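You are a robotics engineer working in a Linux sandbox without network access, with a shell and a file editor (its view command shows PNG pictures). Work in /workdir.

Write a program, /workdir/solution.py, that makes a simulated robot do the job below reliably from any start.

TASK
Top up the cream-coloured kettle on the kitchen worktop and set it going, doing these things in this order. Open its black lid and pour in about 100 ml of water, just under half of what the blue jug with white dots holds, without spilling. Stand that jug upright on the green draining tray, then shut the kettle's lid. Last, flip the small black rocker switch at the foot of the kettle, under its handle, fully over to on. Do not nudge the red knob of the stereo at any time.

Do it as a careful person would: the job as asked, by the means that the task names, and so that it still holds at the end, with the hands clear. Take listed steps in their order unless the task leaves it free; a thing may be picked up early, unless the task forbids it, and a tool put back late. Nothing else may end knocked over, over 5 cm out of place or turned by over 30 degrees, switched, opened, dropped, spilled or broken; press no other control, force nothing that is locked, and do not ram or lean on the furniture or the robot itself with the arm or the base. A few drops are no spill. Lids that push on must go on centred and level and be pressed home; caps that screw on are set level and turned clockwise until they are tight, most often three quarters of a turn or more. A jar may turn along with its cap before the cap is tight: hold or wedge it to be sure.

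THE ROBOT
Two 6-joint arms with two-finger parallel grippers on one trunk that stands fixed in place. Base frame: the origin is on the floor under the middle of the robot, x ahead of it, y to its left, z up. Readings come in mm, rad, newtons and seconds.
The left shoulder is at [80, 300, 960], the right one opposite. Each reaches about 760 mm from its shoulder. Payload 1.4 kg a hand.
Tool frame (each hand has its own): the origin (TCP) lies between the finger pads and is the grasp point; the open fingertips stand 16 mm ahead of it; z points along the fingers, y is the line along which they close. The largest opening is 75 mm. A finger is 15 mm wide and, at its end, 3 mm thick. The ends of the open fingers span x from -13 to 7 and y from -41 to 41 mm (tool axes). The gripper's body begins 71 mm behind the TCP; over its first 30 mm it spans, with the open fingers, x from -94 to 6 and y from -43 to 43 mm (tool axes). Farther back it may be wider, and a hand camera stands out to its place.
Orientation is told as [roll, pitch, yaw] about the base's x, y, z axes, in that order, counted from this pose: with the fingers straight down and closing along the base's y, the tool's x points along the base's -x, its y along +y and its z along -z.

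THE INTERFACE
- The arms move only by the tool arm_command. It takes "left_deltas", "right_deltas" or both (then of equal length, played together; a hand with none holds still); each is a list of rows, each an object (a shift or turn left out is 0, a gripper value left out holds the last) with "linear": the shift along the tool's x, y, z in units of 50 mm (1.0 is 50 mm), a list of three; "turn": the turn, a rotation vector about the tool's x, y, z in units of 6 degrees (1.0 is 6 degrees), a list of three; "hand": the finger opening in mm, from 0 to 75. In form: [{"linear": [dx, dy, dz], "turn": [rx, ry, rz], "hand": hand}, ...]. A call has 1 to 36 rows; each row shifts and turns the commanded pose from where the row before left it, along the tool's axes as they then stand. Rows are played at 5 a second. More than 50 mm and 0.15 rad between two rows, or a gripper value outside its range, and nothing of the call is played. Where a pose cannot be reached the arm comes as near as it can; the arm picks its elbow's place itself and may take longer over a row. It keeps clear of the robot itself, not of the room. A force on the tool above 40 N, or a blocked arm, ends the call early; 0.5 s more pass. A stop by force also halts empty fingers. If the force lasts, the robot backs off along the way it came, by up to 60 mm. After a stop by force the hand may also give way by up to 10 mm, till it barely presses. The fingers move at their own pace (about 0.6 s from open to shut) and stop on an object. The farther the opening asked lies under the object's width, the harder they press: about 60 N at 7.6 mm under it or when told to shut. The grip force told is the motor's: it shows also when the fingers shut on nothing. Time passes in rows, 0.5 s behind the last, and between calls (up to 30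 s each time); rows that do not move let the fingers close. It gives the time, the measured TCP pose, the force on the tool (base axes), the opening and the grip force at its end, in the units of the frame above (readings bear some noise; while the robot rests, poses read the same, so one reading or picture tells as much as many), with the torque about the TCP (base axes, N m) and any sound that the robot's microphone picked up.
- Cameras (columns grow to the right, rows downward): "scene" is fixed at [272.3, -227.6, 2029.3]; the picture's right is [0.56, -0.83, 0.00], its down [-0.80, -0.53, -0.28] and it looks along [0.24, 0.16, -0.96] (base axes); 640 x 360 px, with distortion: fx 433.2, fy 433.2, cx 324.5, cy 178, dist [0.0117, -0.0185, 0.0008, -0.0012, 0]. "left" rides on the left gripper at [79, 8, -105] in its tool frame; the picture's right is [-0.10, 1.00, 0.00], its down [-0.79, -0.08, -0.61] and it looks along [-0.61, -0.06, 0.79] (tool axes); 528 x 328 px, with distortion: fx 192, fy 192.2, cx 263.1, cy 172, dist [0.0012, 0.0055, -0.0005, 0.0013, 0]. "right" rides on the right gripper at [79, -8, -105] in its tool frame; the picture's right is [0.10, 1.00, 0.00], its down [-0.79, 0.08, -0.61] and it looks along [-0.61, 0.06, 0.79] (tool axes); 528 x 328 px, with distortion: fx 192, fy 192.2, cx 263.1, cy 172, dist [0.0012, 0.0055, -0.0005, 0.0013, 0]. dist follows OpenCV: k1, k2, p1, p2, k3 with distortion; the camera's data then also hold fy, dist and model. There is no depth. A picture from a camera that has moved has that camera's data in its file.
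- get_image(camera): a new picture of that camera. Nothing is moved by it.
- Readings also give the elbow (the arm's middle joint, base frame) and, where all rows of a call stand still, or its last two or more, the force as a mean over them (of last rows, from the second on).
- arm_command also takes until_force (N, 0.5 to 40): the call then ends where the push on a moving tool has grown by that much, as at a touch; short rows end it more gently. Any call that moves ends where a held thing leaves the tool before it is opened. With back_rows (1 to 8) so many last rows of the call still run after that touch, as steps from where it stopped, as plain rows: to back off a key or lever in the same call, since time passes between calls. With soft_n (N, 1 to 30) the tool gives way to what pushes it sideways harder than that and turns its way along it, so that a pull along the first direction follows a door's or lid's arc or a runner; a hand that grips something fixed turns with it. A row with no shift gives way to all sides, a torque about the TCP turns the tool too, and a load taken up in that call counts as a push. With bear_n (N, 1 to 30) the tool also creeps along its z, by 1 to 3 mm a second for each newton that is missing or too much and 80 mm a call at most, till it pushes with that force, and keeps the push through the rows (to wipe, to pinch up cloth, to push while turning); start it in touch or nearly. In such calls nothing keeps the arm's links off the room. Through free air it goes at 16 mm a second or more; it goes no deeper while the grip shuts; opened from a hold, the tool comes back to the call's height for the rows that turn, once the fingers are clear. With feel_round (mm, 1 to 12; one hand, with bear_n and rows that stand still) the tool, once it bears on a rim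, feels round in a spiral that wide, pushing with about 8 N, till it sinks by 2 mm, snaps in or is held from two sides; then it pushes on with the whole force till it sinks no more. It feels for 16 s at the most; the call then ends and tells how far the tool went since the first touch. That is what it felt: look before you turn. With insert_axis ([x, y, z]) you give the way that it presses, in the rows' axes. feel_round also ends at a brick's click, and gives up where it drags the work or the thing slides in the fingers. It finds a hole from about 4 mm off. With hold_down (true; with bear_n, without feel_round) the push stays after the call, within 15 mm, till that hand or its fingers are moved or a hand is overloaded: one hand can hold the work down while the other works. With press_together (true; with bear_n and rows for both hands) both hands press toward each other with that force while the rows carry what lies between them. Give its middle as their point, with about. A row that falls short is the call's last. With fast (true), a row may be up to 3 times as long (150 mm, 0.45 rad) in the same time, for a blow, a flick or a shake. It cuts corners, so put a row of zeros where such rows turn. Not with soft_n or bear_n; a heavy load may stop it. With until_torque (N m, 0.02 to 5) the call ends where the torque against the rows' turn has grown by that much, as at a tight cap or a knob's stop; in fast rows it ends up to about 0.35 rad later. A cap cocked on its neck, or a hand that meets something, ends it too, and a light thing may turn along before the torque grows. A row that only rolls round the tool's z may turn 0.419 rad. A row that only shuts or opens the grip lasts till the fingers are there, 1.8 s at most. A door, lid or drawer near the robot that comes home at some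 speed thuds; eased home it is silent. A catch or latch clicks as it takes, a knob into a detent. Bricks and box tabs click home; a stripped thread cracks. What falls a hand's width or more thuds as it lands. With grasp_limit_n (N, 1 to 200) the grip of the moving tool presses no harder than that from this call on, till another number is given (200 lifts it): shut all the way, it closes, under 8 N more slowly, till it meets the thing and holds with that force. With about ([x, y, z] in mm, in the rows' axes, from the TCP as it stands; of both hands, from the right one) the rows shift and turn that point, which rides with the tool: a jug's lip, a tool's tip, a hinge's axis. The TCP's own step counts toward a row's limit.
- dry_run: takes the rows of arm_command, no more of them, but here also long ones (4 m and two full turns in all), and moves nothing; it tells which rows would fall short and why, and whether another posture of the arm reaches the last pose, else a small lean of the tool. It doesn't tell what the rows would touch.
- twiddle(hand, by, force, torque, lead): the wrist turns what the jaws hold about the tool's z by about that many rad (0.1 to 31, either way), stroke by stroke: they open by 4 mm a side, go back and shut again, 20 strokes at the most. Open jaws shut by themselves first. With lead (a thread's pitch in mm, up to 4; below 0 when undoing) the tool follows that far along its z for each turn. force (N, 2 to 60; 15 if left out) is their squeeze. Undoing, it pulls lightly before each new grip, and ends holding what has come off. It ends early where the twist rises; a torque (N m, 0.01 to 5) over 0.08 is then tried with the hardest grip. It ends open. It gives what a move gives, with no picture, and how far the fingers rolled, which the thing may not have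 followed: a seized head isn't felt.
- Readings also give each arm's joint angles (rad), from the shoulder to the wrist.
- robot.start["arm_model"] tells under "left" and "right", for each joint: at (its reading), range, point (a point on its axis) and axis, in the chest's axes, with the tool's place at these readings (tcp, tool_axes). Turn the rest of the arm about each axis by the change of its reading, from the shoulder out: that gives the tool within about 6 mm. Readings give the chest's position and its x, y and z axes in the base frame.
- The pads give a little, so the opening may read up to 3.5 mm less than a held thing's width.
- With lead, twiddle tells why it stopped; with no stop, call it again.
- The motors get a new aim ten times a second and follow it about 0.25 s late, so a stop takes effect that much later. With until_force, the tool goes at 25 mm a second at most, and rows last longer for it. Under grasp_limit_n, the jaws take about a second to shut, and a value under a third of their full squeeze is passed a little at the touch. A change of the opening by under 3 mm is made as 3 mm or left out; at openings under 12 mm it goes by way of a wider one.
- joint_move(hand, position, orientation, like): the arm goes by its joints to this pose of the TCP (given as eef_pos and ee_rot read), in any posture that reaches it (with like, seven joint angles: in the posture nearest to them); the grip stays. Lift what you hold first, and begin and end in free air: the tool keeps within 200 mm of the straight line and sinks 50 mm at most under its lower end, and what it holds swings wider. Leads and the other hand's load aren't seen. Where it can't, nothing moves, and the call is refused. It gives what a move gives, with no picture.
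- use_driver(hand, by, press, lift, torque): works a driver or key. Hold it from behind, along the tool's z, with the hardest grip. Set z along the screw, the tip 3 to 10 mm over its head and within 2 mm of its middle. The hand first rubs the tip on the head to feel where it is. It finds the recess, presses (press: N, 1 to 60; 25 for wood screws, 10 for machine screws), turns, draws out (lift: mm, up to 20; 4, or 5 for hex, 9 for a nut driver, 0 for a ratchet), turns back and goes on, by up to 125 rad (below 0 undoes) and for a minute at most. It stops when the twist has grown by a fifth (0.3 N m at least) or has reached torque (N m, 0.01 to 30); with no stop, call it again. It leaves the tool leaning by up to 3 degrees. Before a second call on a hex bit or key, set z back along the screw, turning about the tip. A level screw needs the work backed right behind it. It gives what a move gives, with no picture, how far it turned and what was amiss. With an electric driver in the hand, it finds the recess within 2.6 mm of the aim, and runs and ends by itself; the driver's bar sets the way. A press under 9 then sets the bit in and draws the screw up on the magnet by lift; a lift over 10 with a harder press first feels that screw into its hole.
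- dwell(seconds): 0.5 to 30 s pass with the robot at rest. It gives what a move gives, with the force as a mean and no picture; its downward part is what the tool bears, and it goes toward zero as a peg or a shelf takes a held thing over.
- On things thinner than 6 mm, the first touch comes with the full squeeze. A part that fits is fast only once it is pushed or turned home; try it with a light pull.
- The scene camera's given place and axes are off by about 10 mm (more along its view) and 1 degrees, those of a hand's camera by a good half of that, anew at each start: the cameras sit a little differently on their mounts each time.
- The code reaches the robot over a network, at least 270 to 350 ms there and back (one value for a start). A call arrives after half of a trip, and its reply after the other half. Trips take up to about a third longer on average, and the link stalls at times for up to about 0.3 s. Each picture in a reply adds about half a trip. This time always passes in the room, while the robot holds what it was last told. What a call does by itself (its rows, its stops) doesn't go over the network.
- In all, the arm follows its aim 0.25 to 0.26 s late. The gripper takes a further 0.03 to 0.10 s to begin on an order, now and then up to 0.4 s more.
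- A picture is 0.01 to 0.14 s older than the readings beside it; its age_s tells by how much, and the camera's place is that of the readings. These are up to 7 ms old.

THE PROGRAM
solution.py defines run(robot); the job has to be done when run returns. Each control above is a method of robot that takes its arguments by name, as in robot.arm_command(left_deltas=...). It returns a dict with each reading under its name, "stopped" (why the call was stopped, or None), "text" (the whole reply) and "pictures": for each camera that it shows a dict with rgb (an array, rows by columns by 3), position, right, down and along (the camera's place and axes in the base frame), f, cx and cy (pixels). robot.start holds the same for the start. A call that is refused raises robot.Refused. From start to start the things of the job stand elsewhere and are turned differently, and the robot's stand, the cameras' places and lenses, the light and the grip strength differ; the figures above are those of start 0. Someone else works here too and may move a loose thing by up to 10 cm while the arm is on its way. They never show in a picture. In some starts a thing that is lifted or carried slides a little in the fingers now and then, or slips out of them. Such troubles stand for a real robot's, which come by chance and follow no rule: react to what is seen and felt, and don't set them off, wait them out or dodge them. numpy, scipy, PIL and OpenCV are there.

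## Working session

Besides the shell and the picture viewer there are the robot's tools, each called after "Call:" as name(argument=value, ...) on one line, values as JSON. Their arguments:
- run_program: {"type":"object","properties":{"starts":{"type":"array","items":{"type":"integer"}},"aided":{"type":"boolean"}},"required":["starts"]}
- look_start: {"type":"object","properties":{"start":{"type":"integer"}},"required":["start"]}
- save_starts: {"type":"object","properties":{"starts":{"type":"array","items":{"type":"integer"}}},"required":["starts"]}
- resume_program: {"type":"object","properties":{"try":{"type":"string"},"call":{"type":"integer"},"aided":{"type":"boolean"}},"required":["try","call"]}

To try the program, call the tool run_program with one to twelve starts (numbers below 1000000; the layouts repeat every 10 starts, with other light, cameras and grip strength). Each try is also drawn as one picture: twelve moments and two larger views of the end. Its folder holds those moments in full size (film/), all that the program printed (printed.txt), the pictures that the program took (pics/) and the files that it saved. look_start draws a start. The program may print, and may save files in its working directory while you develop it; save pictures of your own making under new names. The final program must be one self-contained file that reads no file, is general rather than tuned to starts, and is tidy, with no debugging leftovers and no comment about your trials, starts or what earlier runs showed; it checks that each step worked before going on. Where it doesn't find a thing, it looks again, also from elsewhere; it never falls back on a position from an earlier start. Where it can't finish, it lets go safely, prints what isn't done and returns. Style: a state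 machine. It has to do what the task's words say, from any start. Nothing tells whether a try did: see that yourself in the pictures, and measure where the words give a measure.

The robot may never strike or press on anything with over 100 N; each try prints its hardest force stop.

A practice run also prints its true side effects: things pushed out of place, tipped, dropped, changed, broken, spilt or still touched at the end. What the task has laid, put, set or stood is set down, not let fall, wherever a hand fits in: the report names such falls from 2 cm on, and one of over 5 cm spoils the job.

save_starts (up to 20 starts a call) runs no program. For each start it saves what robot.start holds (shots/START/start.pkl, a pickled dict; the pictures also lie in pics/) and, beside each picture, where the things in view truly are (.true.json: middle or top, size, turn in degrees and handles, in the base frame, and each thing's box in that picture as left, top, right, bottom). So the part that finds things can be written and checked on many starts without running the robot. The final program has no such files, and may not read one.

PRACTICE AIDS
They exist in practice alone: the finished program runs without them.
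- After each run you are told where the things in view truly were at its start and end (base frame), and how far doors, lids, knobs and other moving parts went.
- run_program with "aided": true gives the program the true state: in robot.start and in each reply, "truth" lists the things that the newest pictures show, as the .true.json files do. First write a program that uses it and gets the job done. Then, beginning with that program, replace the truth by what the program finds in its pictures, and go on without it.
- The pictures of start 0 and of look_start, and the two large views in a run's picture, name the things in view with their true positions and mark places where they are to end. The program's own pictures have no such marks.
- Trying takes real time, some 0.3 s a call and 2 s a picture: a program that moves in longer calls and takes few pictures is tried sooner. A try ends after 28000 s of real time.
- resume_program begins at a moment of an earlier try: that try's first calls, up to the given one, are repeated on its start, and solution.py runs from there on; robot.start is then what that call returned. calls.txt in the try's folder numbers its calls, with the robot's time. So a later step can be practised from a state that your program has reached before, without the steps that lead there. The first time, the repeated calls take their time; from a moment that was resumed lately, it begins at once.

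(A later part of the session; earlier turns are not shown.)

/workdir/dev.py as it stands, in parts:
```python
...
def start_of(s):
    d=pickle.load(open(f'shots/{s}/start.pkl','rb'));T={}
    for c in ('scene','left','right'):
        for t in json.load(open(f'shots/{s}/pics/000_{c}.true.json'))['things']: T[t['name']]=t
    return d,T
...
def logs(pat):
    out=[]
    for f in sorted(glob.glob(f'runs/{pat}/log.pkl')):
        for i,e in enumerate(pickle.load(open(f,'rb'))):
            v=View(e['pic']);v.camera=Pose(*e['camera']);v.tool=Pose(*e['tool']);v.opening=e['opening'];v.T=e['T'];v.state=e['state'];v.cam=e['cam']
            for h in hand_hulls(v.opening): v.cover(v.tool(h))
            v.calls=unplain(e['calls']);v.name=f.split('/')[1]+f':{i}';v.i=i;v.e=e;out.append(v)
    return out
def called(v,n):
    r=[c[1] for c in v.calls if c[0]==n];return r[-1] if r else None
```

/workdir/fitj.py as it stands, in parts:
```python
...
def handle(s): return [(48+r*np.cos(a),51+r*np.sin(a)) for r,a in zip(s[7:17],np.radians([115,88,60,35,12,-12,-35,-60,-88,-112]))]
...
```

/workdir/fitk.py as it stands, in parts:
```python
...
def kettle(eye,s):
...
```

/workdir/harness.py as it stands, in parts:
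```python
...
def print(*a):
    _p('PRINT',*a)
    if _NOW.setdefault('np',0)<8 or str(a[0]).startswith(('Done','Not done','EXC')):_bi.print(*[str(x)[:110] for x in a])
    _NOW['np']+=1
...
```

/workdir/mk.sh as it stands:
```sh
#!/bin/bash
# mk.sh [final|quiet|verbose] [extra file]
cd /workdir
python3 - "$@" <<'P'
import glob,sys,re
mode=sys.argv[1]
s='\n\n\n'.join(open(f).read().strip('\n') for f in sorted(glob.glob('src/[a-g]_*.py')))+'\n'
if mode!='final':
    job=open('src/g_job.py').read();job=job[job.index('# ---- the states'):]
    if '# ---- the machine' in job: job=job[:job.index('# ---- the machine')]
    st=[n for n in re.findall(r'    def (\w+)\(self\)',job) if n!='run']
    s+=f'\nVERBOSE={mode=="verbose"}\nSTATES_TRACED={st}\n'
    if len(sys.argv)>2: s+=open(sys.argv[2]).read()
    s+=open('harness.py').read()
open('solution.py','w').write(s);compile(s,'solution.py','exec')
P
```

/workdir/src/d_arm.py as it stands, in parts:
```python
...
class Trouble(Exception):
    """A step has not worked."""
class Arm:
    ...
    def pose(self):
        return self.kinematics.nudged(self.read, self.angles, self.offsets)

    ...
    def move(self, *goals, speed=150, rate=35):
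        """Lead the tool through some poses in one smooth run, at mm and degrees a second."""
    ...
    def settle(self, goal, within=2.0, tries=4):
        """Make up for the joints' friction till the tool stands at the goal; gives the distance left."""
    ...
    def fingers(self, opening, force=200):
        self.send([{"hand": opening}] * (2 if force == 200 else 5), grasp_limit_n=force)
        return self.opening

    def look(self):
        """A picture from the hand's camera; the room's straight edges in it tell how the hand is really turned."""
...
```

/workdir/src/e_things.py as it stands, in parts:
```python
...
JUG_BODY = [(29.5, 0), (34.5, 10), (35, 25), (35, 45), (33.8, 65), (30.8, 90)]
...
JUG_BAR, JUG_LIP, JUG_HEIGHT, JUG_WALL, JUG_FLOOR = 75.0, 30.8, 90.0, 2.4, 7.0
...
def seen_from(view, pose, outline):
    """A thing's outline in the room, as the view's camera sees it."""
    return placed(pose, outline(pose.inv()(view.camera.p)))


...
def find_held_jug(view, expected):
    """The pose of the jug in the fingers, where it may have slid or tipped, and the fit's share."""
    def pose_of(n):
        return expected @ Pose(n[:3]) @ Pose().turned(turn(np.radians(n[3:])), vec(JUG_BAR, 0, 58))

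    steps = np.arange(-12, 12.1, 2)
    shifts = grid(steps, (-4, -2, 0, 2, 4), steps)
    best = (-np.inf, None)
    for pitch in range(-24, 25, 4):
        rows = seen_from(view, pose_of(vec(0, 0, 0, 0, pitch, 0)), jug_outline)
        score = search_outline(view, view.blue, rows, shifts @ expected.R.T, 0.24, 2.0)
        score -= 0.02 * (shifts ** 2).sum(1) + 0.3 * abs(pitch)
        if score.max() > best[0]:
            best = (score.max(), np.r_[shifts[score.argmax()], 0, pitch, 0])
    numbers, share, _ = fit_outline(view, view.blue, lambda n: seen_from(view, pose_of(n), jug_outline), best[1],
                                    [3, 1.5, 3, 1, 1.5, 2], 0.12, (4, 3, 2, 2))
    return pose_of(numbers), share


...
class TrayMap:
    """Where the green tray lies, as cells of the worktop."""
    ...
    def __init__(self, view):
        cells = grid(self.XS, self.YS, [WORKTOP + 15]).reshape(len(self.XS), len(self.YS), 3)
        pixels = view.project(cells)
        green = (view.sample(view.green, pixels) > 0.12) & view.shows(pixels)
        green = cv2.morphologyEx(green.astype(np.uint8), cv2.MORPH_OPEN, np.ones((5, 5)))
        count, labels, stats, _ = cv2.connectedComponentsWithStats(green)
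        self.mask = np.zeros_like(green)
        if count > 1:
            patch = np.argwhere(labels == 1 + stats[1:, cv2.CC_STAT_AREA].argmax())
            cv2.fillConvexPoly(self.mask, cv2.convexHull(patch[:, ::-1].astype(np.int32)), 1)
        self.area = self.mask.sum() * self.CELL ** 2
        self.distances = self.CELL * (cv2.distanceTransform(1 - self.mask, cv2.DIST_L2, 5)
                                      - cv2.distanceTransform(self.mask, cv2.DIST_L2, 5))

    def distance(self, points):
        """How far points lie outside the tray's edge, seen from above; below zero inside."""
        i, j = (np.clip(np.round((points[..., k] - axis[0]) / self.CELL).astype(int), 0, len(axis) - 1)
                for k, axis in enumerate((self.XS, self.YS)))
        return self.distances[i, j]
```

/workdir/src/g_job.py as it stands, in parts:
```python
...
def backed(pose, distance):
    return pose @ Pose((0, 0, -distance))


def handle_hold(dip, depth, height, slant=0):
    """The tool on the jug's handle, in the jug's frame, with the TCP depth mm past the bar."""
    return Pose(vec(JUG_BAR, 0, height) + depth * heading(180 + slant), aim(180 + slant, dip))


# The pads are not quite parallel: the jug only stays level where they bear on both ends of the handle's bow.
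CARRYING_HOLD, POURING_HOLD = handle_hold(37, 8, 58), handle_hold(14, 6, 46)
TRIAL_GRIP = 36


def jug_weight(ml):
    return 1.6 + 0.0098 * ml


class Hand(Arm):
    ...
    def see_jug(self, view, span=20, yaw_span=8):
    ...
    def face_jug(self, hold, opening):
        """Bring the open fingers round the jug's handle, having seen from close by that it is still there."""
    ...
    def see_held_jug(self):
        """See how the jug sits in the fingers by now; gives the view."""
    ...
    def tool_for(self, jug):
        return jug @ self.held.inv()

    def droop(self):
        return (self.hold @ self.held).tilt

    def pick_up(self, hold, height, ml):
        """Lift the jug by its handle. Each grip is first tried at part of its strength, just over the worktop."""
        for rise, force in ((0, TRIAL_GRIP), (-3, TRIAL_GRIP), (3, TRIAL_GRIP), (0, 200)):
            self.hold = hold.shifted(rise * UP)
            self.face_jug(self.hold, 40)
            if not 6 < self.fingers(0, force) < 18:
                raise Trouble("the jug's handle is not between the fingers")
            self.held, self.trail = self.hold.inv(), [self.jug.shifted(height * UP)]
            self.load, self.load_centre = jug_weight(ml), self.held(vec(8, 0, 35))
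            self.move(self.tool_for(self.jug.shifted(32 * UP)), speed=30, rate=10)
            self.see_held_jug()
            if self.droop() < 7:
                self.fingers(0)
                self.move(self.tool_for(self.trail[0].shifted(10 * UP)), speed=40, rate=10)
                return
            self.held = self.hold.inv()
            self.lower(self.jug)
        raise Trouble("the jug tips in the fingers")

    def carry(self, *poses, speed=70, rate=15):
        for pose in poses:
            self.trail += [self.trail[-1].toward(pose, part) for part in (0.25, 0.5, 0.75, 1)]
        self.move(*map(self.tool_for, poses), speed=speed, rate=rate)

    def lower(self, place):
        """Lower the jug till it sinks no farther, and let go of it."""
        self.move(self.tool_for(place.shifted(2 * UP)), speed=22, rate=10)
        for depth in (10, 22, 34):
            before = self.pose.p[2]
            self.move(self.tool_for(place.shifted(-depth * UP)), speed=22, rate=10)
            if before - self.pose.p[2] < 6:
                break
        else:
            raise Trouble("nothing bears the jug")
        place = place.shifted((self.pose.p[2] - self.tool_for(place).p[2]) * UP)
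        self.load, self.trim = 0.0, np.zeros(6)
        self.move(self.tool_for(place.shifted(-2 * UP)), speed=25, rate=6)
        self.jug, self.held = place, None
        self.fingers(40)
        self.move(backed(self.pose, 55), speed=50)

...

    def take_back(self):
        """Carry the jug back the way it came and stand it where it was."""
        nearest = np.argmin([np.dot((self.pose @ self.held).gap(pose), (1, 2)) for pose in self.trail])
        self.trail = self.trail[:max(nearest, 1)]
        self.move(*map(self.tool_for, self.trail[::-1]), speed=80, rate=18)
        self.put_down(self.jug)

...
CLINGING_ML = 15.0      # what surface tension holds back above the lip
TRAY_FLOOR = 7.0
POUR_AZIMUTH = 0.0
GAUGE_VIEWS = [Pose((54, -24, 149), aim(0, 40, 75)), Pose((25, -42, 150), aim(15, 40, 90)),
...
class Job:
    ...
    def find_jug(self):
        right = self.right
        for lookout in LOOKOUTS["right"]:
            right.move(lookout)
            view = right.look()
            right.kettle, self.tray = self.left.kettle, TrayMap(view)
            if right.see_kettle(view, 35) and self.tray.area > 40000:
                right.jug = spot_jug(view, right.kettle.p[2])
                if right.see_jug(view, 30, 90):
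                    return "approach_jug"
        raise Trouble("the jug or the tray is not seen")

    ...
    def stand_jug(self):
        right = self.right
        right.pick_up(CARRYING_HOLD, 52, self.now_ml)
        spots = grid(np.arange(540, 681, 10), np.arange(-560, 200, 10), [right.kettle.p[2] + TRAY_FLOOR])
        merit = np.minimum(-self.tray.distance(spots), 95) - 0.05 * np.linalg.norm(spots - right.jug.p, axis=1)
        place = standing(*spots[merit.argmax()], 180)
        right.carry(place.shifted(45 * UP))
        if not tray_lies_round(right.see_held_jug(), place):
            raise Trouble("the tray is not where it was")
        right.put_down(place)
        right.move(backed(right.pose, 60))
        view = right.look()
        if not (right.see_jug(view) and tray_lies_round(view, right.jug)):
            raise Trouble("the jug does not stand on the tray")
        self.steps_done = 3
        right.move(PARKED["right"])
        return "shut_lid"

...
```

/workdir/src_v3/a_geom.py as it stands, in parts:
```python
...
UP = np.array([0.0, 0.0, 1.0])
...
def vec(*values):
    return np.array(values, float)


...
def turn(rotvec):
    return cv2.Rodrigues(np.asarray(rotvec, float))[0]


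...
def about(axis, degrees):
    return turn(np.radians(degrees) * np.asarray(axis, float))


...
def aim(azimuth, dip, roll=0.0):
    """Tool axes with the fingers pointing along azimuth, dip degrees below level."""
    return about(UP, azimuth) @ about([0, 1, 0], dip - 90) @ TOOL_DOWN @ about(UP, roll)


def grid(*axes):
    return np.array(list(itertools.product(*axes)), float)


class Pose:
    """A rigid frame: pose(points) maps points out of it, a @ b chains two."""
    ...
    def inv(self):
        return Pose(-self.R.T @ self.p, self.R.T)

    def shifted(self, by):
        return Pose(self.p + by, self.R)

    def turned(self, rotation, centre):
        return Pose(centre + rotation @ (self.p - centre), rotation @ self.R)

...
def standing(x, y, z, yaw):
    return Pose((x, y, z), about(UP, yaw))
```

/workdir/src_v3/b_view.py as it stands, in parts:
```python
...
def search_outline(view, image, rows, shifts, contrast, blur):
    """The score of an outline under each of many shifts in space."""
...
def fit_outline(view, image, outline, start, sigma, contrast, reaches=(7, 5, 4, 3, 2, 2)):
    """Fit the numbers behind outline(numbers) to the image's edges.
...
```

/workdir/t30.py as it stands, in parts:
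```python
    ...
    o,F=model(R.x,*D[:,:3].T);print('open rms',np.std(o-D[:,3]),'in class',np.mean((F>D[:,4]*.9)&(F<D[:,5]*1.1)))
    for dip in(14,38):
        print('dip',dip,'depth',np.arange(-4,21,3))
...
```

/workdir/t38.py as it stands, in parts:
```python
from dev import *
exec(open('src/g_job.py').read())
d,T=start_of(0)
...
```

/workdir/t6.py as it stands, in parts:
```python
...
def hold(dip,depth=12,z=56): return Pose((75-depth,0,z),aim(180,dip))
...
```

```bash
cd /workdir && grep -h RES runs/023*/log.txt | sort -t'(' -k2 | cut -c1-130; for d in runs/024*; do echo $d; python3 - $d <<'P'
import sys,re
L=open(sys.argv[1]+'/log.txt').read().split('\n')
st=''
for i,l in enumerate(L):
    if l.startswith('=='):st=l.split()[1]
    if l.strip().startswith('shut') and st in('fetch_jug','stand_jug','pour'):
        if L[i-1].strip().startswith('move'): print(st,L[i-1].strip()[:120])
        print('    ',l.strip(),'|',L[i+1].strip()[:100])
P
done
```

```text
RES (10, 12, 43) open 9.9 tool in jug [60.7  1.7 43.6] 0.67 [1, 0, 0, 18]
RES (10, 12, 51) open 10.5 tool in jug [53.3  0.3 52.1] 0.62 [18]
RES (10, 12, 59) open 11.2 tool in jug [60.2  1.4 60.7] 0.79 [3, 18]
RES (10, 12, 67) open 11.2 tool in jug [60.3  0.2 67. ] 0.72 [7, 14]
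RES (10, 19, 43) open 9.5 tool in jug [52.  2. 42.] 0.61 [1, 1, 8]
RES (10, 19, 51) open 10.0 tool in jug [48.   0.1 51.5] 0.64 [9]
RES (10, 19, 59) open 11.2 tool in jug [53.   0.  60.8] 0.73 [3, 19]
RES (10, 19, 67) open 11.2 tool in jug [55.2 -0.1 66.2] 0.76 [0, 9]
RES (10, 4, 43) open 10.8 tool in jug [68.3  1.8 44.8] 0.63 [1, 1, 1, 15]
RES (10, 4, 51) open 11.1 tool in jug [69.4 -0.  49.3] 0.58 [0, 0, 22]
RES (10, 4, 59) open 11.5 tool in jug [72.9 -0.1 57.4] 0.77 [0, 0, 18]
RES (10, 4, 67) open 11.6 tool in jug [70.1  1.5 67.5] 0.79 [1, 15]
RES (18, 12, 43) open 9.8 tool in jug [62.6  1.6 41.2] 0.67 [1, 1, 1, 4]
RES (18, 12, 51) open 10.4 tool in jug [49.2  1.4 52.6] 0.72 [24]
RES (18, 12, 59) open 10.9 tool in jug [62.8  0.  59.2] 0.76 [0, 23]
RES (18, 12, 67) open 11.2 tool in jug [59.8 -0.1 65.2] 0.78 [6, 14]
RES (18, 19, 43) open 9.4 tool in jug [56.7  0.3 42.9] 0.65 [0, 10]
RES (18, 19, 51) open 10.2 tool in jug [54.6  1.7 51.1] 0.80 [1, 19]
RES (18, 19, 59) open 10.8 tool in jug [55.3  1.2 59.6] 0.84 [1, 18]
RES (18, 19, 67) open 11.3 tool in jug [53.9  1.3 68. ] 0.84 [2, 17]
RES (18, 4, 43) open 10.8 tool in jug [68.4  1.9 44.2] 0.75 [1, 1, 3, 11]
RES (18, 4, 51) open 11.2 tool in jug [69.2  1.8 51.9] 0.72 [0, 0, 1, 22]
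RES (18, 4, 59) open 11.2 tool in jug [67.5  1.7 59.8] 0.81 [0, 0, 23]
RES (18, 4, 67) open 11.6 tool in jug [69.2  1.7 66.4] 0.79 [0, 14]
RES (26, 12, 43) open 9.9 tool in jug [60.5 -0.2 42.4] 0.84 [1, 1, 1, 2]
RES (26, 12, 51) open 10.3 tool in jug [60.7  1.5 52.5] 0.80 [0, 0, 21]
RES (26, 12, 59) open 10.8 tool in jug [56.6 -0.1 58.7] 0.80 [11]
RES (26, 12, 67) open 11.2 tool in jug [61.6 -0.  66.4] 0.85 [1, 21]
RES (26, 19, 43) open 9.4 tool in jug [54.6  1.5 44.6] 0.82 [0, 7, 7, 7]
RES (26, 19, 51) open 10.2 tool in jug [53.2  1.5 51.5] 0.89 [2, 16]
RES (26, 19, 59) open 10.8 tool in jug [51.4  0.1 58.2] 0.84 [12]
RES (26, 19, 67) open 11.2 tool in jug [54.3  1.2 67.6] 0.83 [1, 14]
RES (26, 4, 43) open 11.2 tool in jug [70.5  0.2 46.7] 0.83 [12]
RES (26, 4, 51) open 11.2 tool in jug [70.8 -0.2 49.3] 0.80 [0, 5, 9]
RES (26, 4, 59) open 11.3 tool in jug [69.   1.6 58.5] 0.89 [1, 11]
RES (26, 4, 67) open 11.8 tool in jug [70.2  1.6 66.2] 0.89 [1, 1, 13]
RES (35, 12, 43) open 10.1 tool in jug [61.  -0.4 43.1] 0.82 [0, 1, 4, 10]
RES (35, 12, 51) open 10.2 tool in jug [63.8  1.3 51.9] 0.88 [0, 0, 0, 24]
RES (35, 12, 59) open 10.8 tool in jug [62.8 -0.1 59.8] 0.88 [1, 18]
RES (35, 12, 67) open 11.4 tool in jug [62.   0.1 67.8] 0.87 [13]
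RES (35, 19, 43) open 9.1 tool in jug [55.  -0.1 42.3] 0.83 [0, 0, 1, 11]
RES (35, 19, 51) open 9.6 tool in jug [55.9  0.1 48.5] 0.80 [0, 0, 14]
RES (35, 19, 59) open 10.5 tool in jug [50.6  0.1 60.1] 0.70 [13]
RES (35, 19, 67) open 11.1 tool in jug [55.2  1.4 66.9] 0.83 [0, 23]
RES (35, 4, 43) open 11.2 tool in jug [68.7  1.6 46.7] 0.86 [15]
RES (35, 4, 51) open 11.5 tool in jug [70.3 -0.3 53. ] 0.83 [11]
RES (35, 4, 59) open 11.4 tool in jug [71.6 -0.2 59.1] 0.83 [0, 0, 0, 17]
RES (35, 4, 67) open 11.7 tool in jug [69.9  0.1 66.2] 0.87 [0, 0, 1, 17]
runs/024_start3
fetch_jug move r #45 [ 641.9 -131.   888.5] err [ 1.3 -0.1  0.9] [ 0.1 -0.1  0.1] trim [ 1.4  2.1 -4.1] lag 6 F [-6.4, -1.6, -0.4]
     shut 11.2 36.9 | move r #47 [ 641.9 -131.   920.5] err [  1.2   0.5 -13.6] [-0.3  0.9 -0.4] trim [ 1.2  1.9 -3.8] lag
     shut 11.2 59.9 | move r #50 [ 645.6 -128.5  944.9] err [ 3.3  2.7 -9.1] [-0.6  0.1 -0. ] trim [ 1.1  1.7 -3.4] lag 44
fetch_jug move r #91 [ 465.4 -133.3  893.8] err [-0.1  1.5  0.6] [ 0.1  0.2 -0.3] trim [ 1.7  0.2 -1.7] lag 3 F [-4.1, -1.6, 0.6]
     shut 11.2 27.8 | move r #93 [ 465.4 -133.3  925.8] err [ 2.4  0.8 -3. ] [ 0.3  0.  -0. ] trim [ 1.5  0.2 -1.5] lag 32
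     shut 11.2 60.1 | move r #96 [ 467.3 -134.5  954.3] err [ 2.2  2.  -3.6] [ 0.4  0.1 -0. ] trim [ 1.4  0.2 -1.4] lag 33
pour move l #126 [ 473.5 -136.8  877.1] err [-0.4  1.9 -2.1] [0.5 0.4 0.1] trim [ 1.7  4.1 -3. ] lag 3 F [-3.3, 3.0, 2.4]
     shut 11.2 29.0 | move l #128 [ 473.5 -136.8  909.1] err [ -0.2   2.  -16.6] [1.4 0.9 0.2] trim [ 1.5  3.6 -2.7] lag 4
     shut 10.8 59.8 | move l #131 [ 472.8 -135.5  920.3] err [  1.3  -1.3 -11.4] [ 1.   0.6 -0.1] trim [ 1.4  3.4 -2.5] la
stand_jug move r #173 [ 489.9 -133.7  892.3] err [-0.2  0.3 -0.4] [-0.1  0.3  0.1] trim [ 2.3  0.  -3.8] lag 4 F [-4.7, -1.5, 0.3]
     shut 11.2 35.8 | move r #175 [ 489.9 -133.7  924.3] err [ 2.8  1.5 -5.7] [-0.   0.1  0.1] trim [ 2.1  0.  -3.4] lag 2
     shut 11.2 59.8 | move r #178 [ 490.8 -133.1  957.4] err [ 4.2  2.  -4.5] [ 0.2 -0.   0.1] trim [ 1.8  0.  -3. ] lag 2
runs/024_start6
fetch_jug move r #32 [ 680.5 -122.1  890.9] err [ 1.4 -0.1  1.9] [ 0.1 -0.1 -0. ] trim [-0.2  2.4 -5.5] lag 8 F [-4.6, -2.6, 0.3]
     shut 11.0 35.7 | move r #34 [ 680.5 -122.1  922.9] err [ -0.2   1.5 -12.4] [-0.2  1.2 -0.2] trim [-0.1  2.2 -4.9] lag
     shut 10.8 59.1 | move r #37 [ 682.1 -120.9  942. ] err [  1.2   1.2 -11.3] [ 0.1  0.8 -0. ] trim [-0.1  2.1 -4.6] lag
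pour move l #64 [504.5 -68.7 889.4] err [-0.8  1.9 -0.9] [ 0.4 -0.2  0.1] trim [ 0.8  2.3 -4.8] lag 4 F [-2.1, 0.7, 0.2]
     shut 11.0 34.8 | move l #66 [504.5 -68.7 921.4] err [ -1.1   2.1 -12.2] [0.8 0.4 0.2] trim [ 0.7  2.1 -4.4] lag 37 F 
     shut 10.8 59.2 | move l #69 [506.3 -66.5 933.6] err [ -1.6  -0.5 -12. ] [ 0.9  0.2 -0.3] trim [ 0.7  2.  -4.1] lag 37
stand_jug move r #111 [494.2 -89.1 889.8] err [-1.8 -0.4 -1.7] [-0.3  0.2  0.1] trim [ 2.9  0.  -2.5] lag 5 F [-4.1, -1.8, 0.6]
     shut 11.0 30.1 | move r #113 [494.2 -89.1 921.8] err [ 1.5  1.7 -7.4] [0.  0.1 0.1] trim [ 2.7  0.  -2.3] lag 26 F [1
     shut 10.8 59.7 | move r #116 [495.5 -88.5 952.3] err [ 2.2  1.5 -6.1] [0.1 0.3 0.4] trim [ 2.3  0.  -2. ] lag 25 F [3
runs/024_start7
fetch_jug move r #44 [690.6 -74.7 885. ] err [ 0.9 -0.4  1.8] [ 0.  -0.3  0.1] trim [-0.6  2.1 -6.2] lag 9 F [-7.1, -3.0, -0.7]
     shut 10.9 30.5 | move r #46 [690.6 -74.7 917. ] err [2.3 0.2 6. ] [ 0.3 -0.7 -0.2] trim [-0.6  1.9 -5.6] lag 31 F [7.
     shut 10.9 51.7 | move r #49 [692.4 -73.1 938.1] err [ 3.1  1.2 16.2] [ 0.7 -2.3  0.1] trim [-0.5  1.8 -5.2] lag 21 F 
pour move l #77 [525.8 -79.6 874.3] err [0.3 0.6 1.3] [-0.3 -0.4  0.4] trim [ 1.5 -0.3 -3.6] lag 5 F [-5.7, 5.6, -0.3]
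     shut 11.2 35.4 | move l #79 [525.8 -79.6 906.3] err [  0.8   1.8 -14.4] [0.8 0.5 0. ] trim [ 1.3 -0.2 -3.3] lag 43 F 
     shut 11.2 35.2 | move l #82 [525.7 -80.9 917.3] err [ 3.2  0.3 -9. ] [0.3 0.4 0.3] trim [ 1.2 -0.2 -3.1] lag 38 F [2.
stand_jug move r #122 [542.2 -56.6 895.1] err [-0.7  0.1 -1.2] [-0.2  0.  -0.2] trim [ 2.6  0.9 -2.1] lag 4 F [-4.7, -2.5, 0.6]
     shut 10.9 34.3 | move r #124 [542.2 -56.6 927.1] err [ 1.8  1.3 -8.8] [-0.3  0.2 -0. ] trim [ 2.4  0.8 -1.9] lag 29 F
     shut 10.9 34.3 | move r #127 [542.  -57.3 964.1] err [ 1.9  0.9 -9.3] [-0.   0.3  0.3] trim [ 1.9  0.6 -1.5] lag 30 F
runs/024_start8
fetch_jug move r #44 [639.4  20.4 886.1] err [0.  0.7 1.8] [ 0.1 -0.4  1.1] trim [-1.7  2.  -4.2] lag 6 F [-9.8, -4.3, -0.4]
     shut 11.4 33.3 | move r #46 [639.4  20.4 918.1] err [1.5 0.9 3.8] [ 0.3 -0.7  0.4] trim [-1.6  1.8 -3.8] lag 33 F [5.
     shut 11.4 33.1 | move r #49 [640.1  20.8 941. ] err [ 2.1  2.1 10.4] [ 0.4 -1.5  0.4] trim [-1.5  1.7 -3.6] lag 27 F 
fetch_jug move r #88 [451.8  51.5 893.2] err [-0.1 -1.3  0.2] [-0.1  0.5 -0. ] trim [ 3.   1.7 -5.8] lag 7 F [-4.2, -4.7, 1.2]
     shut 11.0 33.5 | move r #90 [451.8  51.5 925.2] err [ 1.7 -0.  -7.3] [-0.2  0.1  0.2] trim [ 2.8  1.5 -5.3] lag 33 F 
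fetch_jug move r #103 [446.3  53.1 890.9] err [1.  1.2 0.9] [ 0.5 -0.2  0.2] trim [ 2.6  3.1 -6.4] lag 8 F [-2.7, -2.6, 0.6]
     shut 11.0 30.4 | move r #105 [446.3  53.1 922.9] err [ 1.8  2.7 -8.8] [-0.4  0.2  0.2] trim [ 2.4  2.8 -5.8] lag 34 F
     shut 11.0 51.5 | move r #108 [448.5  55.6 947.4] err [ 1.5  0.6 -8.5] [-0.5  0.1  0.2] trim [ 2.1  2.5 -5.2] lag 35 F
pour move l #140 [494.5  50.6 882.7] err [-2.1  1.3 -0.1] [0.2 0.  0.1] trim [ 5.4  1.9 -2.6] lag 8 F [-2.4, 2.3, 2.3]
     shut 10.6 30.3 | move l #142 [494.5  50.6 914.7] err [-0.4  0.4 -6.4] [ 0.4  0.2 -0.1] trim [ 4.9  1.7 -2.4] lag 35 F
     shut 10.6 50.9 | move l #145 [495.9  51.  927.6] err [-1.1  0.2 -6.3] [ 0.1  0.1 -0.2] trim [ 4.7  1.7 -2.3] lag 35 F
stand_jug move r #186 [493.9  50.  891.8] err [-1.7 -0.5  1.1] [-0.1 -0.1 -0.1] trim [ 1.3  2.  -6.7] lag 9 F [-3.7, -3.0, 0.1]
     shut 11.0 31.1 | move r #188 [493.9  50.  923.8] err [  0.6   1.2 -10.5] [-0.7  0.3  0.3] trim [ 1.2  1.8 -6.2] lag 2
     shut 10.6 50.7 | move r #191 [493.9  48.7 960.7] err [ 1.   1.9 -7.9] [-0.4  0.4 -0.1] trim [ 1.   1.5 -5. ] lag 24 F
```

```bash
cd /workdir && sed -i 's/for dip in(14,38):/for dip in(14,36,44):/' t30.py && time timeout 550 python3 t30.py; grep -n "def resumed" -A28 runs/023_start0/solution.py | head -60
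```

```text
45.28078438265089 [ 0.06  0.    0.99 -7.46  8.29 16.97  5.94  0.41  0.85 -3.99 -3.5   0.04  8.7   1.48]
open rms 0.14132572619888784 in class 0.7272727272727273
dip 14 depth [-4 -1  2  5  8 11 14 17 20]
71 [141. 108.  78.  63.  61.  64.  64.  61.  59.]
67 [106.  71.  57.  53.  60.  64.  63.  61.  57.]
63 [76. 50. 45. 49. 62. 65. 63. 60. 56.]
59 [53. 37. 36. 41. 57. 64. 64. 61. 58.]
55 [39. 31. 29. 29. 36. 55. 65. 63. 61.]
51 [38. 30. 25. 23. 23. 28. 48. 64. 63.]
47 [42. 37. 30. 23. 19. 17. 20. 34. 62.]
43 [46. 51. 65. 50. 28. 18. 14. 14. 20.]
39 [53. 62. 74. 79. 73. 71. 35. 17. 12.]
35 [58. 68. 76. 81. 80. 78. 73. 60. 49.]
31 [64. 72. 78. 80. 80. 77. 74. 69. 65.]
dip 36 depth [-4 -1  2  5  8 11 14 17 20]
71 [120.  87.  53.  40.  38.  42.  49.  50.  48.]
67 [88. 52. 31. 29. 32. 43. 50. 50. 47.]
63 [60. 37. 27. 24. 25. 33. 50. 50. 47.]
59 [48. 38. 32. 23. 19. 23. 38. 50. 48.]
55 [49. 51. 57. 29. 18. 16. 23. 43. 48.]
51 [59. 73. 79. 71. 27. 15. 14. 23. 47.]
47 [73. 79. 84. 85. 79. 27. 13. 13. 25.]
43 [79. 84. 87. 89. 85. 70. 28. 12. 12.]
39 [84. 87. 89. 90. 88. 86. 69. 32. 10.]
35 [87. 89. 90. 89. 87. 84. 79. 75. 85.]
31 [89. 90. 89. 87. 84. 80. 75. 71. 65.]
dip 44 depth [-4 -1  2  5  8 11 14 17 20]
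71 [111.  82.  48.  32.  31.  33.  41.  45.  43.]
67 [82. 46. 32. 26. 24. 28. 39. 44. 43.]
63 [56. 40. 35. 25. 20. 22. 31. 44. 43.]
59 [50. 49. 58. 34. 19. 17. 22. 41. 43.]
55 [59. 73. 79. 71. 26. 15. 15. 28. 43.]
51 [75. 80. 85. 85. 70. 20. 12. 16. 35.]
47 [82. 86. 88. 90. 81. 56. 15. 11. 18.]
43 [86. 89. 91. 92. 91. 68. 55. 12. 11.]
39 [ 90.  91.  92.  92.  91.  88.  85. 115.  36.]
35 [91. 92. 92. 90. 88. 84. 81. 76. 84.]
31 [92. 91. 90. 87. 84. 78. 74. 70. 64.]
45.7507313694701 [  0.06   0.01   0.92 -13.62   8.95  12.8    5.98   0.35   0.79  -3.58  -2.82   0.08   9.93   1.48]
open rms 0.13459961478544363 in class 0.6545454545454545
dip 14 depth [-4 -1  2  5  8 11 14 17 20]
71 [124.  87.  68.  62.  62.  65.  66.  63.  60.]
67 [86. 62. 53. 54. 62. 66. 65. 62. 58.]
63 [59. 47. 43. 49. 64. 66. 65. 61. 57.]
59 [42. 35. 35. 45. 65. 66. 65. 60. 57.]
55 [32. 27. 27. 30. 43. 66. 65. 63. 58.]
51 [32. 27. 23. 21. 23. 31. 58. 64. 62.]
47 [39. 39. 29. 22. 18. 17. 21. 39. 64.]
43 [48. 67. 76. 56. 30. 18. 14. 14. 21.]
39 [57. 76. 83. 85. 81. 67. 50. 19. 12.]
35 [66. 79. 84. 87. 85. 81. 77. 73. 68.]
31 [72. 81. 86. 86. 84. 81. 76. 72. 67.]
dip 36 depth [-4 -1  2  5  8 11 14 17 20]
71 [102.  66.  43.  38.  38.  42.  49.  50.  48.]
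67 [67. 37. 29. 27. 31. 43. 50. 49. 45.]
63 [40. 30. 24. 22. 24. 36. 50. 48. 45.]
59 [41. 39. 28. 20. 19. 23. 40. 48. 46.]
55 [51. 66. 59. 26. 17. 16. 23. 45. 47.]
51 [75. 84. 87. 73. 25. 15. 14. 23. 46.]
47 [83. 89. 92. 92. 83. 26. 13. 13. 23.]
43 [88. 93. 94. 95. 93. 64. 31. 12. 12.]
39 [ 92.  94.  96.  95.  93.  90.  85. 110. 120.]
35 [94. 96. 96. 93. 90. 86. 81. 77. 73.]
31 [96. 96. 93. 90. 87. 81. 76. 71. 65.]
dip 44 depth [-4 -1  2  5  8 11 14 17 20]
71 [92. 58. 36. 29. 28. 32. 40. 44. 42.]
67 [51. 35. 27. 22. 22. 28. 41. 43. 40.]
63 [43. 38. 33. 22. 19. 21. 33. 43. 40.]
59 [51. 57. 63. 31. 17. 16. 22. 39. 41.]
55 [75. 84. 88. 70. 24. 15. 15. 26. 41.]
51 [85. 90. 93. 92. 71. 20. 12. 15. 32.]
47 [91. 94. 96. 97. 87. 62. 16. 11. 16.]
43 [95. 97. 98. 98. 96. 87. 38. 13. 10.]
39 [ 97.  98.  98.  97.  95.  91.  87. 112. 123.]
35 [99. 99. 96. 94. 90. 86. 81. 76. 75.]
31 [97. 96. 93. 90. 84. 79. 74. 69. 63.]
real	1m5.051s
user	1m5.107s
sys	0m0.068s
```

```bash
cd /workdir && cat t36.py; cat > t39.py <<'P'
from dev import *
import sys
V=logs(sys.argv[1])
for a,v in zip(V,V[1:]):
    h=called(v,'find_held_jug');j=called(a,'find_jug')
    if h and j and not called(a,'find_held_jug'):
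        rel=h[0].inv()@v.tool
        print(v.name,v.state,v.cam,'tool in jug',rel.p,'fit tilt %.1f'%h[0].tilt,'true',v.T['coffee bean jug']['tilt'],'share %.2f'%h[1],'open',v.opening)
P
python3 t39.py '024*'
```

```text
from dev import *
import sys
for pat in sys.argv[1:]:
  for f in sorted(glob.glob('runs/'+pat)):
    o=[]
    for v in logs(f.split('/')[1]):
        c=[c for c in v.calls if c[0]=='find_held_jug']
        if not c or len(o)>11:continue
        t=v.T['coffee bean jug'];j,sh=find_held_jug(v,c[0][2][0]);r=c[0][1]
        o.append(f"{v.cam[0]}{t['tilt']}:{r[0].tilt-t['tilt']:.0f}>{j.tilt-t['tilt']:.0f}/{sh:.2f}")
    if o:print(f[5:],*o)
024_start3:9 fetch_jug right tool in jug [62.54  0.44 62.4 ] fit tilt 5.5 true 10 share 0.70 open 11.2
024_start3:20 fetch_jug right tool in jug [65.32  1.41 66.44] fit tilt 0.7 true 3 share 0.64 open 11.2
024_start3:26 pour left tool in jug [69.65 -1.29 44.24] fit tilt 2.7 true 2 share 0.70 open 11.2
024_start3:35 stand_jug right tool in jug [66.02 -0.47 61.08] fit tilt 1.4 true 0 share 0.82 open 11.2
024_start6:7 fetch_jug right tool in jug [65.04 -0.16 57.08] fit tilt 1.8 true 1 share 0.80 open 11.0
024_start6:13 pour left tool in jug [67.05 -2.05 45.19] fit tilt 1.1 true 1 share 0.73 open 11.0
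024_start6:22 stand_jug right tool in jug [65.57 -0.48 58.49] fit tilt 1.1 true 1 share 0.84 open 10.9
024_start7:9 fetch_jug right tool in jug [64.6  -0.26 59.13] fit tilt 0.4 true 1 share 0.82 open 10.9
024_start7:15 pour left tool in jug [69.19  1.35 43.96] fit tilt 5.1 true 2 share 0.67 open 11.2
024_start7:24 stand_jug right tool in jug [67.24  0.76 65.06] fit tilt 0.5 true 1 share 0.81 open 10.9
024_start8:9 fetch_jug right tool in jug [66.2   0.19 60.82] fit tilt 0.6 true 1 share 0.80 open 11.4
024_start8:19 fetch_jug right tool in jug [62.31 -0.84 61.78] fit tilt 12.8 true 12 share 0.82 open 11.0
024_start8:21 fetch_jug right tool in jug [64.36 -2.06 59.53] fit tilt 1.0 true 2 share 0.83 open 11.0
024_start8:27 pour left tool in jug [67.54 -0.29 45.93] fit tilt 0.9 true 0 share 0.69 open 10.6
024_start8:36 stand_jug right tool in jug [67.11  1.31 64.9 ] fit tilt 1.2 true 1 share 0.72 open 11.0
```

```bash
cd /workdir && cat > t40.py <<'P'
from dev import *
import sys,time
from multiprocessing import Pool
def fh(view, expected, step=4, pen=0.3, sig=1.5, span=12, k=1):
    def pose_of(n):
        return expected @ Pose(n[:3]) @ Pose().turned(turn(np.radians(n[3:])), vec(JUG_BAR-8, 0, 55))
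    steps = np.arange(-span, span+.1, 2)
    shifts = grid(steps, (-4, -2, 0, 2, 4), steps)
    c=[]
    for pitch in range(-48, 25, step):
        rows = seen_from(view, pose_of(vec(0, 0, 0, 0, pitch, 0)), jug_outline)
        score = search_outline(view, view.blue, rows, shifts @ expected.R.T, 0.24, 2.0)
        score -= 0.02 * (shifts ** 2).sum(1) + pen * abs(pitch)
        c.append((score.max(), np.r_[shifts[score.argmax()], 0, pitch, 0]))
    c.sort(key=lambda x:-x[0])
    numbers, share, _ = max((fit_outline(view, view.blue, lambda n: seen_from(view, pose_of(n), jug_outline), b[1],
                                    [3, 1.5, 3, 1, sig, 2], 0.12, (4, 3, 2, 2)) for b in c[:k]),key=lambda f:f[1])
    return pose_of(numbers), share
V=[v for p in sys.argv[1:] for v in logs(p) if called(v,'find_held_jug') and 'coffee bean jug' in v.T]
VAR=[dict(),dict(pen=.1),dict(pen=.1,step=3,sig=3),dict(pen=.15,step=3,sig=1.5,k=3),dict(pen=.15,step=4,sig=3,k=3)]
def one(i):
    v=V[i];c=[c for c in v.calls if c[0]=='find_held_jug'][0];t=v.T['coffee bean jug']['tilt']
    return [t,c[2][0].tilt]+[fh(v,c[2][0],**k)[0].tilt-t for k in VAR]
with Pool(4) as p:R=np.array(p.map(one,range(len(V))))
big=np.abs(R[:,0]-R[:,1])>6
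print(len(R),big.sum());print(np.round(R[big]).astype(int)[:40])
for m in(~big,big):print('rms',np.sqrt((R[m,2:]**2).mean(0)),'max',np.abs(R[m,2:]).max(0))
P
nproc; time python3 t40.py '024*' '023*' '022*' 2>&1 | tail -50
```

```text
2
112 15
[[10  0 -4  0  1  2  2]
 [21  1 -4  0  1  1  1]
 [34  1  1  1  1  1  0]
 [12  0  1  1  3  1  1]
 [18  1  1  2  2  1  2]
 [11  0  2  2  2  2  0]
 [11  2  0  0  1  2  2]
 [12  1  2  2  2  3  3]
 [15  1  1  1  0  2  2]
 [ 9  0  0  0  1 -1  2]
 [13  1  1  1  2  3  3]
 [24  1  1  1  1  2  1]
 [13  1  0  2  2  2  1]
 [12  1 -1  4  3  1  1]
 [ 7  1  2  2  0  2  2]]
rms [1.43 2.1  1.95 2.35 2.31] max [3.7  6.48 4.88 6.53 5.03]
rms [1.76 1.52 1.63 1.86 1.79] max [4.36 3.74 2.86 3.27 3.49]
real	1m12.614s
user	2m15.068s
sys	0m1.973s
```

```bash
cd /workdir && cp -r src src_v4 && python3 - <<'P'
import re
p='src/e_things.py';s=open(p).read()
s=s.replace("vec(JUG_BAR, 0, 58))\n\n    steps","vec(JUG_BAR - 8, 0, 55))\n\n    steps")
s=s.replace("for pitch in range(-24, 25, 4):","for pitch in range(-48, 25, 4):").replace("+ 0.3 * abs(pitch)","+ 0.2 * abs(pitch)")
s=s.replace("""        self.area = self.mask.sum() * self.CELL ** 2
""","""        self.area = self.mask.sum() * self.CELL ** 2
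        self.middle = np.average(cells, axis=(0, 1), weights=np.dstack([self.mask + 1e-9] * 3))
""")
open(p,'w').write(s)
p='src/g_job.py';s=open(p).read()
s=s.replace("handle_hold(37, 8, 58), handle_hold(14, 6, 46)\nTRIAL_GRIP = 36\n","handle_hold(37, 8, 56), handle_hold(14, 7, 46)\n")
a=s.index("    def pick_up(");b=s.index("    def carry(")
s=s[:a]+'''    def pick_up(self, hold, height, ml):
        """Lift the jug by its handle. Each grip is first tried just over the worktop."""
        for rise in (0, -3, 3, 0):
            self.hold = hold.shifted(rise * UP)
            self.face_jug(self.hold, 40)
            seen, share = find_held_jug(self.look(), self.jug)
            if share < 0.35:
                raise Trouble("the jug is not before the fingers")
            self.jug = self.jug.shifted(seen(self.hold.p) - self.jug(self.hold.p))
            self.settle(self.jug @ self.hold, 1.6)
            if not 6 < self.fingers(0) < 18:
                raise Trouble("the jug's handle is not between the fingers")
            self.held, self.trail = self.hold.inv(), [self.jug.shifted(height * UP)]
            self.load, self.load_centre = jug_weight(ml), self.held(vec(8, 0, 35))
            self.move(self.tool_for(self.jug.shifted(32 * UP)), speed=30, rate=10)
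            self.settle(self.tool_for(self.jug.shifted(30 * UP)), 8, 1)
            self.see_held_jug()
            if self.droop() < 7:
                self.move(self.tool_for(self.trail[0].shifted(5 * UP)), speed=40, rate=10)
                return
            self.lower(self.jug)
        raise Trouble("the jug tips in the fingers")

'''+s[b:]
a=s.index("    def lower(");b=s.index("    def take_back(")
s=s[:a]+'''    def roll_upright(self, place):
        """Set a jug that has tipped in the fingers on the edge of its foot, and roll it upright about that."""
        toe = vec(-JUG_BODY[0][0], 0, 0)
        on_edge = (self.pose @ self.held)(toe) * [1, 1, 0] + place.p * UP
        upright = (place @ self.hold).shifted(on_edge - place(toe))
        self.move(*(Pose(upright.turned(about(place.R[:, 1], -angle), on_edge).p, upright.R)
                    for angle in np.linspace(self.droop(), 0, 5)), speed=25, rate=10)
        self.held = self.hold.inv()

    def lower(self, place):
        """Lower the jug till it sinks no farther, and let go of it."""
        if self.droop() >= 7:
            self.roll_upright(place)
        self.move(self.tool_for(place.shifted(2 * UP)), speed=22, rate=10)
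        for depth in (10, 22, 34):
            before = self.pose.p[2]
            self.move(self.tool_for(place.shifted(-depth * UP)), speed=22, rate=10)
            if before - self.pose.p[2] < 6:
                break
        else:
            raise Trouble("nothing bears the jug")
        place = place.shifted((self.pose.p[2] - self.tool_for(place).p[2]) * UP)
        self.load, self.trim = 0.0, np.zeros(6)
        self.move(self.tool_for(place.shifted(-2 * UP)), speed=25, rate=6)
        self.jug, self.held = place, None
        self.fingers(40)
        self.move(backed(self.pose, 55), speed=50)

    def put_down(self, place):
        """Stand the jug at a place, and see that it stands there."""
        self.move(self.tool_for(place.shifted(35 * UP)), speed=50, rate=15)
        self.see_held_jug()
        if self.droop() < 7:
            self.settle(self.tool_for(place.shifted(30 * UP)), 6, 2)
        self.lower(place)
        if not self.see_jug(self.look()):
            raise Trouble("the jug does not stand where it was put down")

'''+s[b:]
s=s.replace('''        spots = grid(np.arange(540, 681, 10), np.arange(-560, 200, 10), [right.kettle.p[2] + TRAY_FLOOR])
        merit = np.minimum(-self.tray.distance(spots), 95) - 0.05 * np.linalg.norm(spots - right.jug.p, axis=1)
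        place = standing(*spots[merit.argmax()], 180)
''','''        place = standing(min(self.tray.middle[0], 700), self.tray.middle[1], right.kettle.p[2] + TRAY_FLOOR, 180)
''')
open(p,'w').write(s)
P
cat > t41.py <<'P'
from dev import *
for s in range(10):
    d,T=start_of(s);t=[v for k,v in T.items() if 'tray' in k][0];k=T['kettle'];j=T['coffee bean jug']
    print(s,'tray',t['centre'],t['size'],t['yaw'],'kettle',k['centre'][:2],'jug',j['centre'][:2],j['yaw'])
for v in logs('024*'):
    if v.state=='find_jug':
        m=TrayMap(v);t=[x for k,x in v.T.items() if 'tray' in k][0];print(v.name,m.middle,m.area,t['centre'])
print(list(T))
P
python3 t41.py
```

```text
0 tray [685.0, -338.0, 842.0] [260.0, 400.0, 25.0] -58.0 kettle [610.0, 89.0] jug [676.0, -60.0] 180.0
1 tray [705.0, -217.0, 842.0] [260.0, 400.0, 25.0] 106.0 kettle [610.0, 189.0] jug [676.0, 40.0] 180.0
2 tray [622.0, -278.0, 842.0] [260.0, 400.0, 25.0] -22.0 kettle [610.0, 189.0] jug [676.0, 40.0] 180.0
3 tray [633.0, -375.0, 842.0] [260.0, 400.0, 25.0] -93.0 kettle [610.0, 39.0] jug [676.0, -110.0] 180.0
4 tray [641.0, -310.0, 842.0] [260.0, 400.0, 25.0] 142.0 kettle [610.0, 139.0] jug [676.0, -10.0] 180.0
5 tray [694.0, -218.0, 842.0] [260.0, 400.0, 25.0] 86.0 kettle [610.0, 139.0] jug [676.0, -10.0] 180.0
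6 tray [708.0, -321.0, 842.0] [260.0, 400.0, 25.0] 93.0 kettle [610.0, 89.0] jug [716.0, -99.0] -150.0
7 tray [694.0, -266.0, 842.0] [260.0, 400.0, 25.0] -83.0 kettle [660.0, 89.0] jug [726.0, -60.0] 180.0
8 tray [656.0, -185.0, 842.0] [260.0, 400.0, 25.0] -97.0 kettle [610.0, 189.0] jug [676.0, 40.0] 180.0
9 tray [680.0, -297.0, 842.0] [260.0, 400.0, 25.0] -37.0 kettle [610.0, 139.0] jug [676.0, -10.0] 180.0
024_start3:4 [ 699.01 -377.8   845.  ] 93400.0 [633.0, -375.0, 842.0]
024_start3:17 [ 701.74 -376.57  845.  ] 90350.0 [633.0, -375.0, 842.0]
024_start6:4 [ 724.01 -322.52  845.  ] 112100.0 [708.0, -321.0, 842.0]
024_start7:4 [ 722.69 -264.01  845.  ] 128200.0 [694.0, -266.0, 842.0]
024_start8:4 [ 684.95 -175.92  845.  ] 123700.0 [656.0, -185.0, 842.0]
024_start8:16 [ 699.52 -177.72  845.  ] 125250.0 [656.0, -185.0, 842.0]
['kettle lid', 'coffee bean jug', 'kettle', 'draining tray', 'kettle switch', 'stereo power knob', 'honey jar', 'honey jar lid', 'far kitchen drawer', 'kettle base', 'low crate', 'cream tub', 'near cassette flap', 'middle kitchen drawer', 'near kitchen drawer']
```

```bash
cd /workdir && python3 - <<'P'
p='src/g_job.py';s=open(p).read()
s=s.replace('''        right = self.right
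        right.pick_up(CARRYING_HOLD, 52, self.now_ml)
''','''        right, before = self.right, self.right.pose
        right.move(Pose((400, self.tray.middle[1], 1110), aim(0, 62)))
        self.tray = TrayMap(right.look())
        if self.tray.area < LEAST_TRAY_AREA:
            raise Trouble("the tray is not seen")
        right.move(before)
        right.pick_up(CARRYING_HOLD, 52, self.now_ml)
''')
s=s.replace("self.tray.area > 40000","self.tray.area > LEAST_TRAY_AREA").replace("TRAY_FLOOR = 7.0\n","TRAY_FLOOR, LEAST_TRAY_AREA = 7.0, 40000\n")
open(p,'w').write(s)
P
grep -n "def stand_jug" -A26 src/g_job.py; ./mk.sh quiet
```

```text
419:    def stand_jug(self):
420-        right, before = self.right, self.right.pose
421-        right.move(Pose((400, self.tray.middle[1], 1110), aim(0, 62)))
422-        self.tray = TrayMap(right.look())
423-        if self.tray.area < LEAST_TRAY_AREA:
424-            raise Trouble("the tray is not seen")
425-        right.move(before)
426-        right.pick_up(CARRYING_HOLD, 52, self.now_ml)
427-        place = standing(min(self.tray.middle[0], 700), self.tray.middle[1], right.kettle.p[2] + TRAY_FLOOR, 180)
428-        right.carry(place.shifted(45 * UP))
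429-        if not tray_lies_round(right.see_held_jug(), place):
430-            raise Trouble("the tray is not where it was")
431-        right.put_down(place)
432-        right.move(backed(right.pose, 60))
433-        view = right.look()
434-        if not (right.see_jug(view) and tray_lies_round(view, right.jug)):
435-            raise Trouble("the jug does not stand on the tray")
436-        self.steps_done = 3
437-        right.move(PARKED["right"])
438-        return "shut_lid"
439-
440-    def shut_lid(self):
441-        angle = self.lid_angle()
442-        if angle > 3:
443-            self.swing_lid(angle, -1)
444-            if self.lid_angle() > 3:
445-                raise Trouble("the lid is not shut")
```

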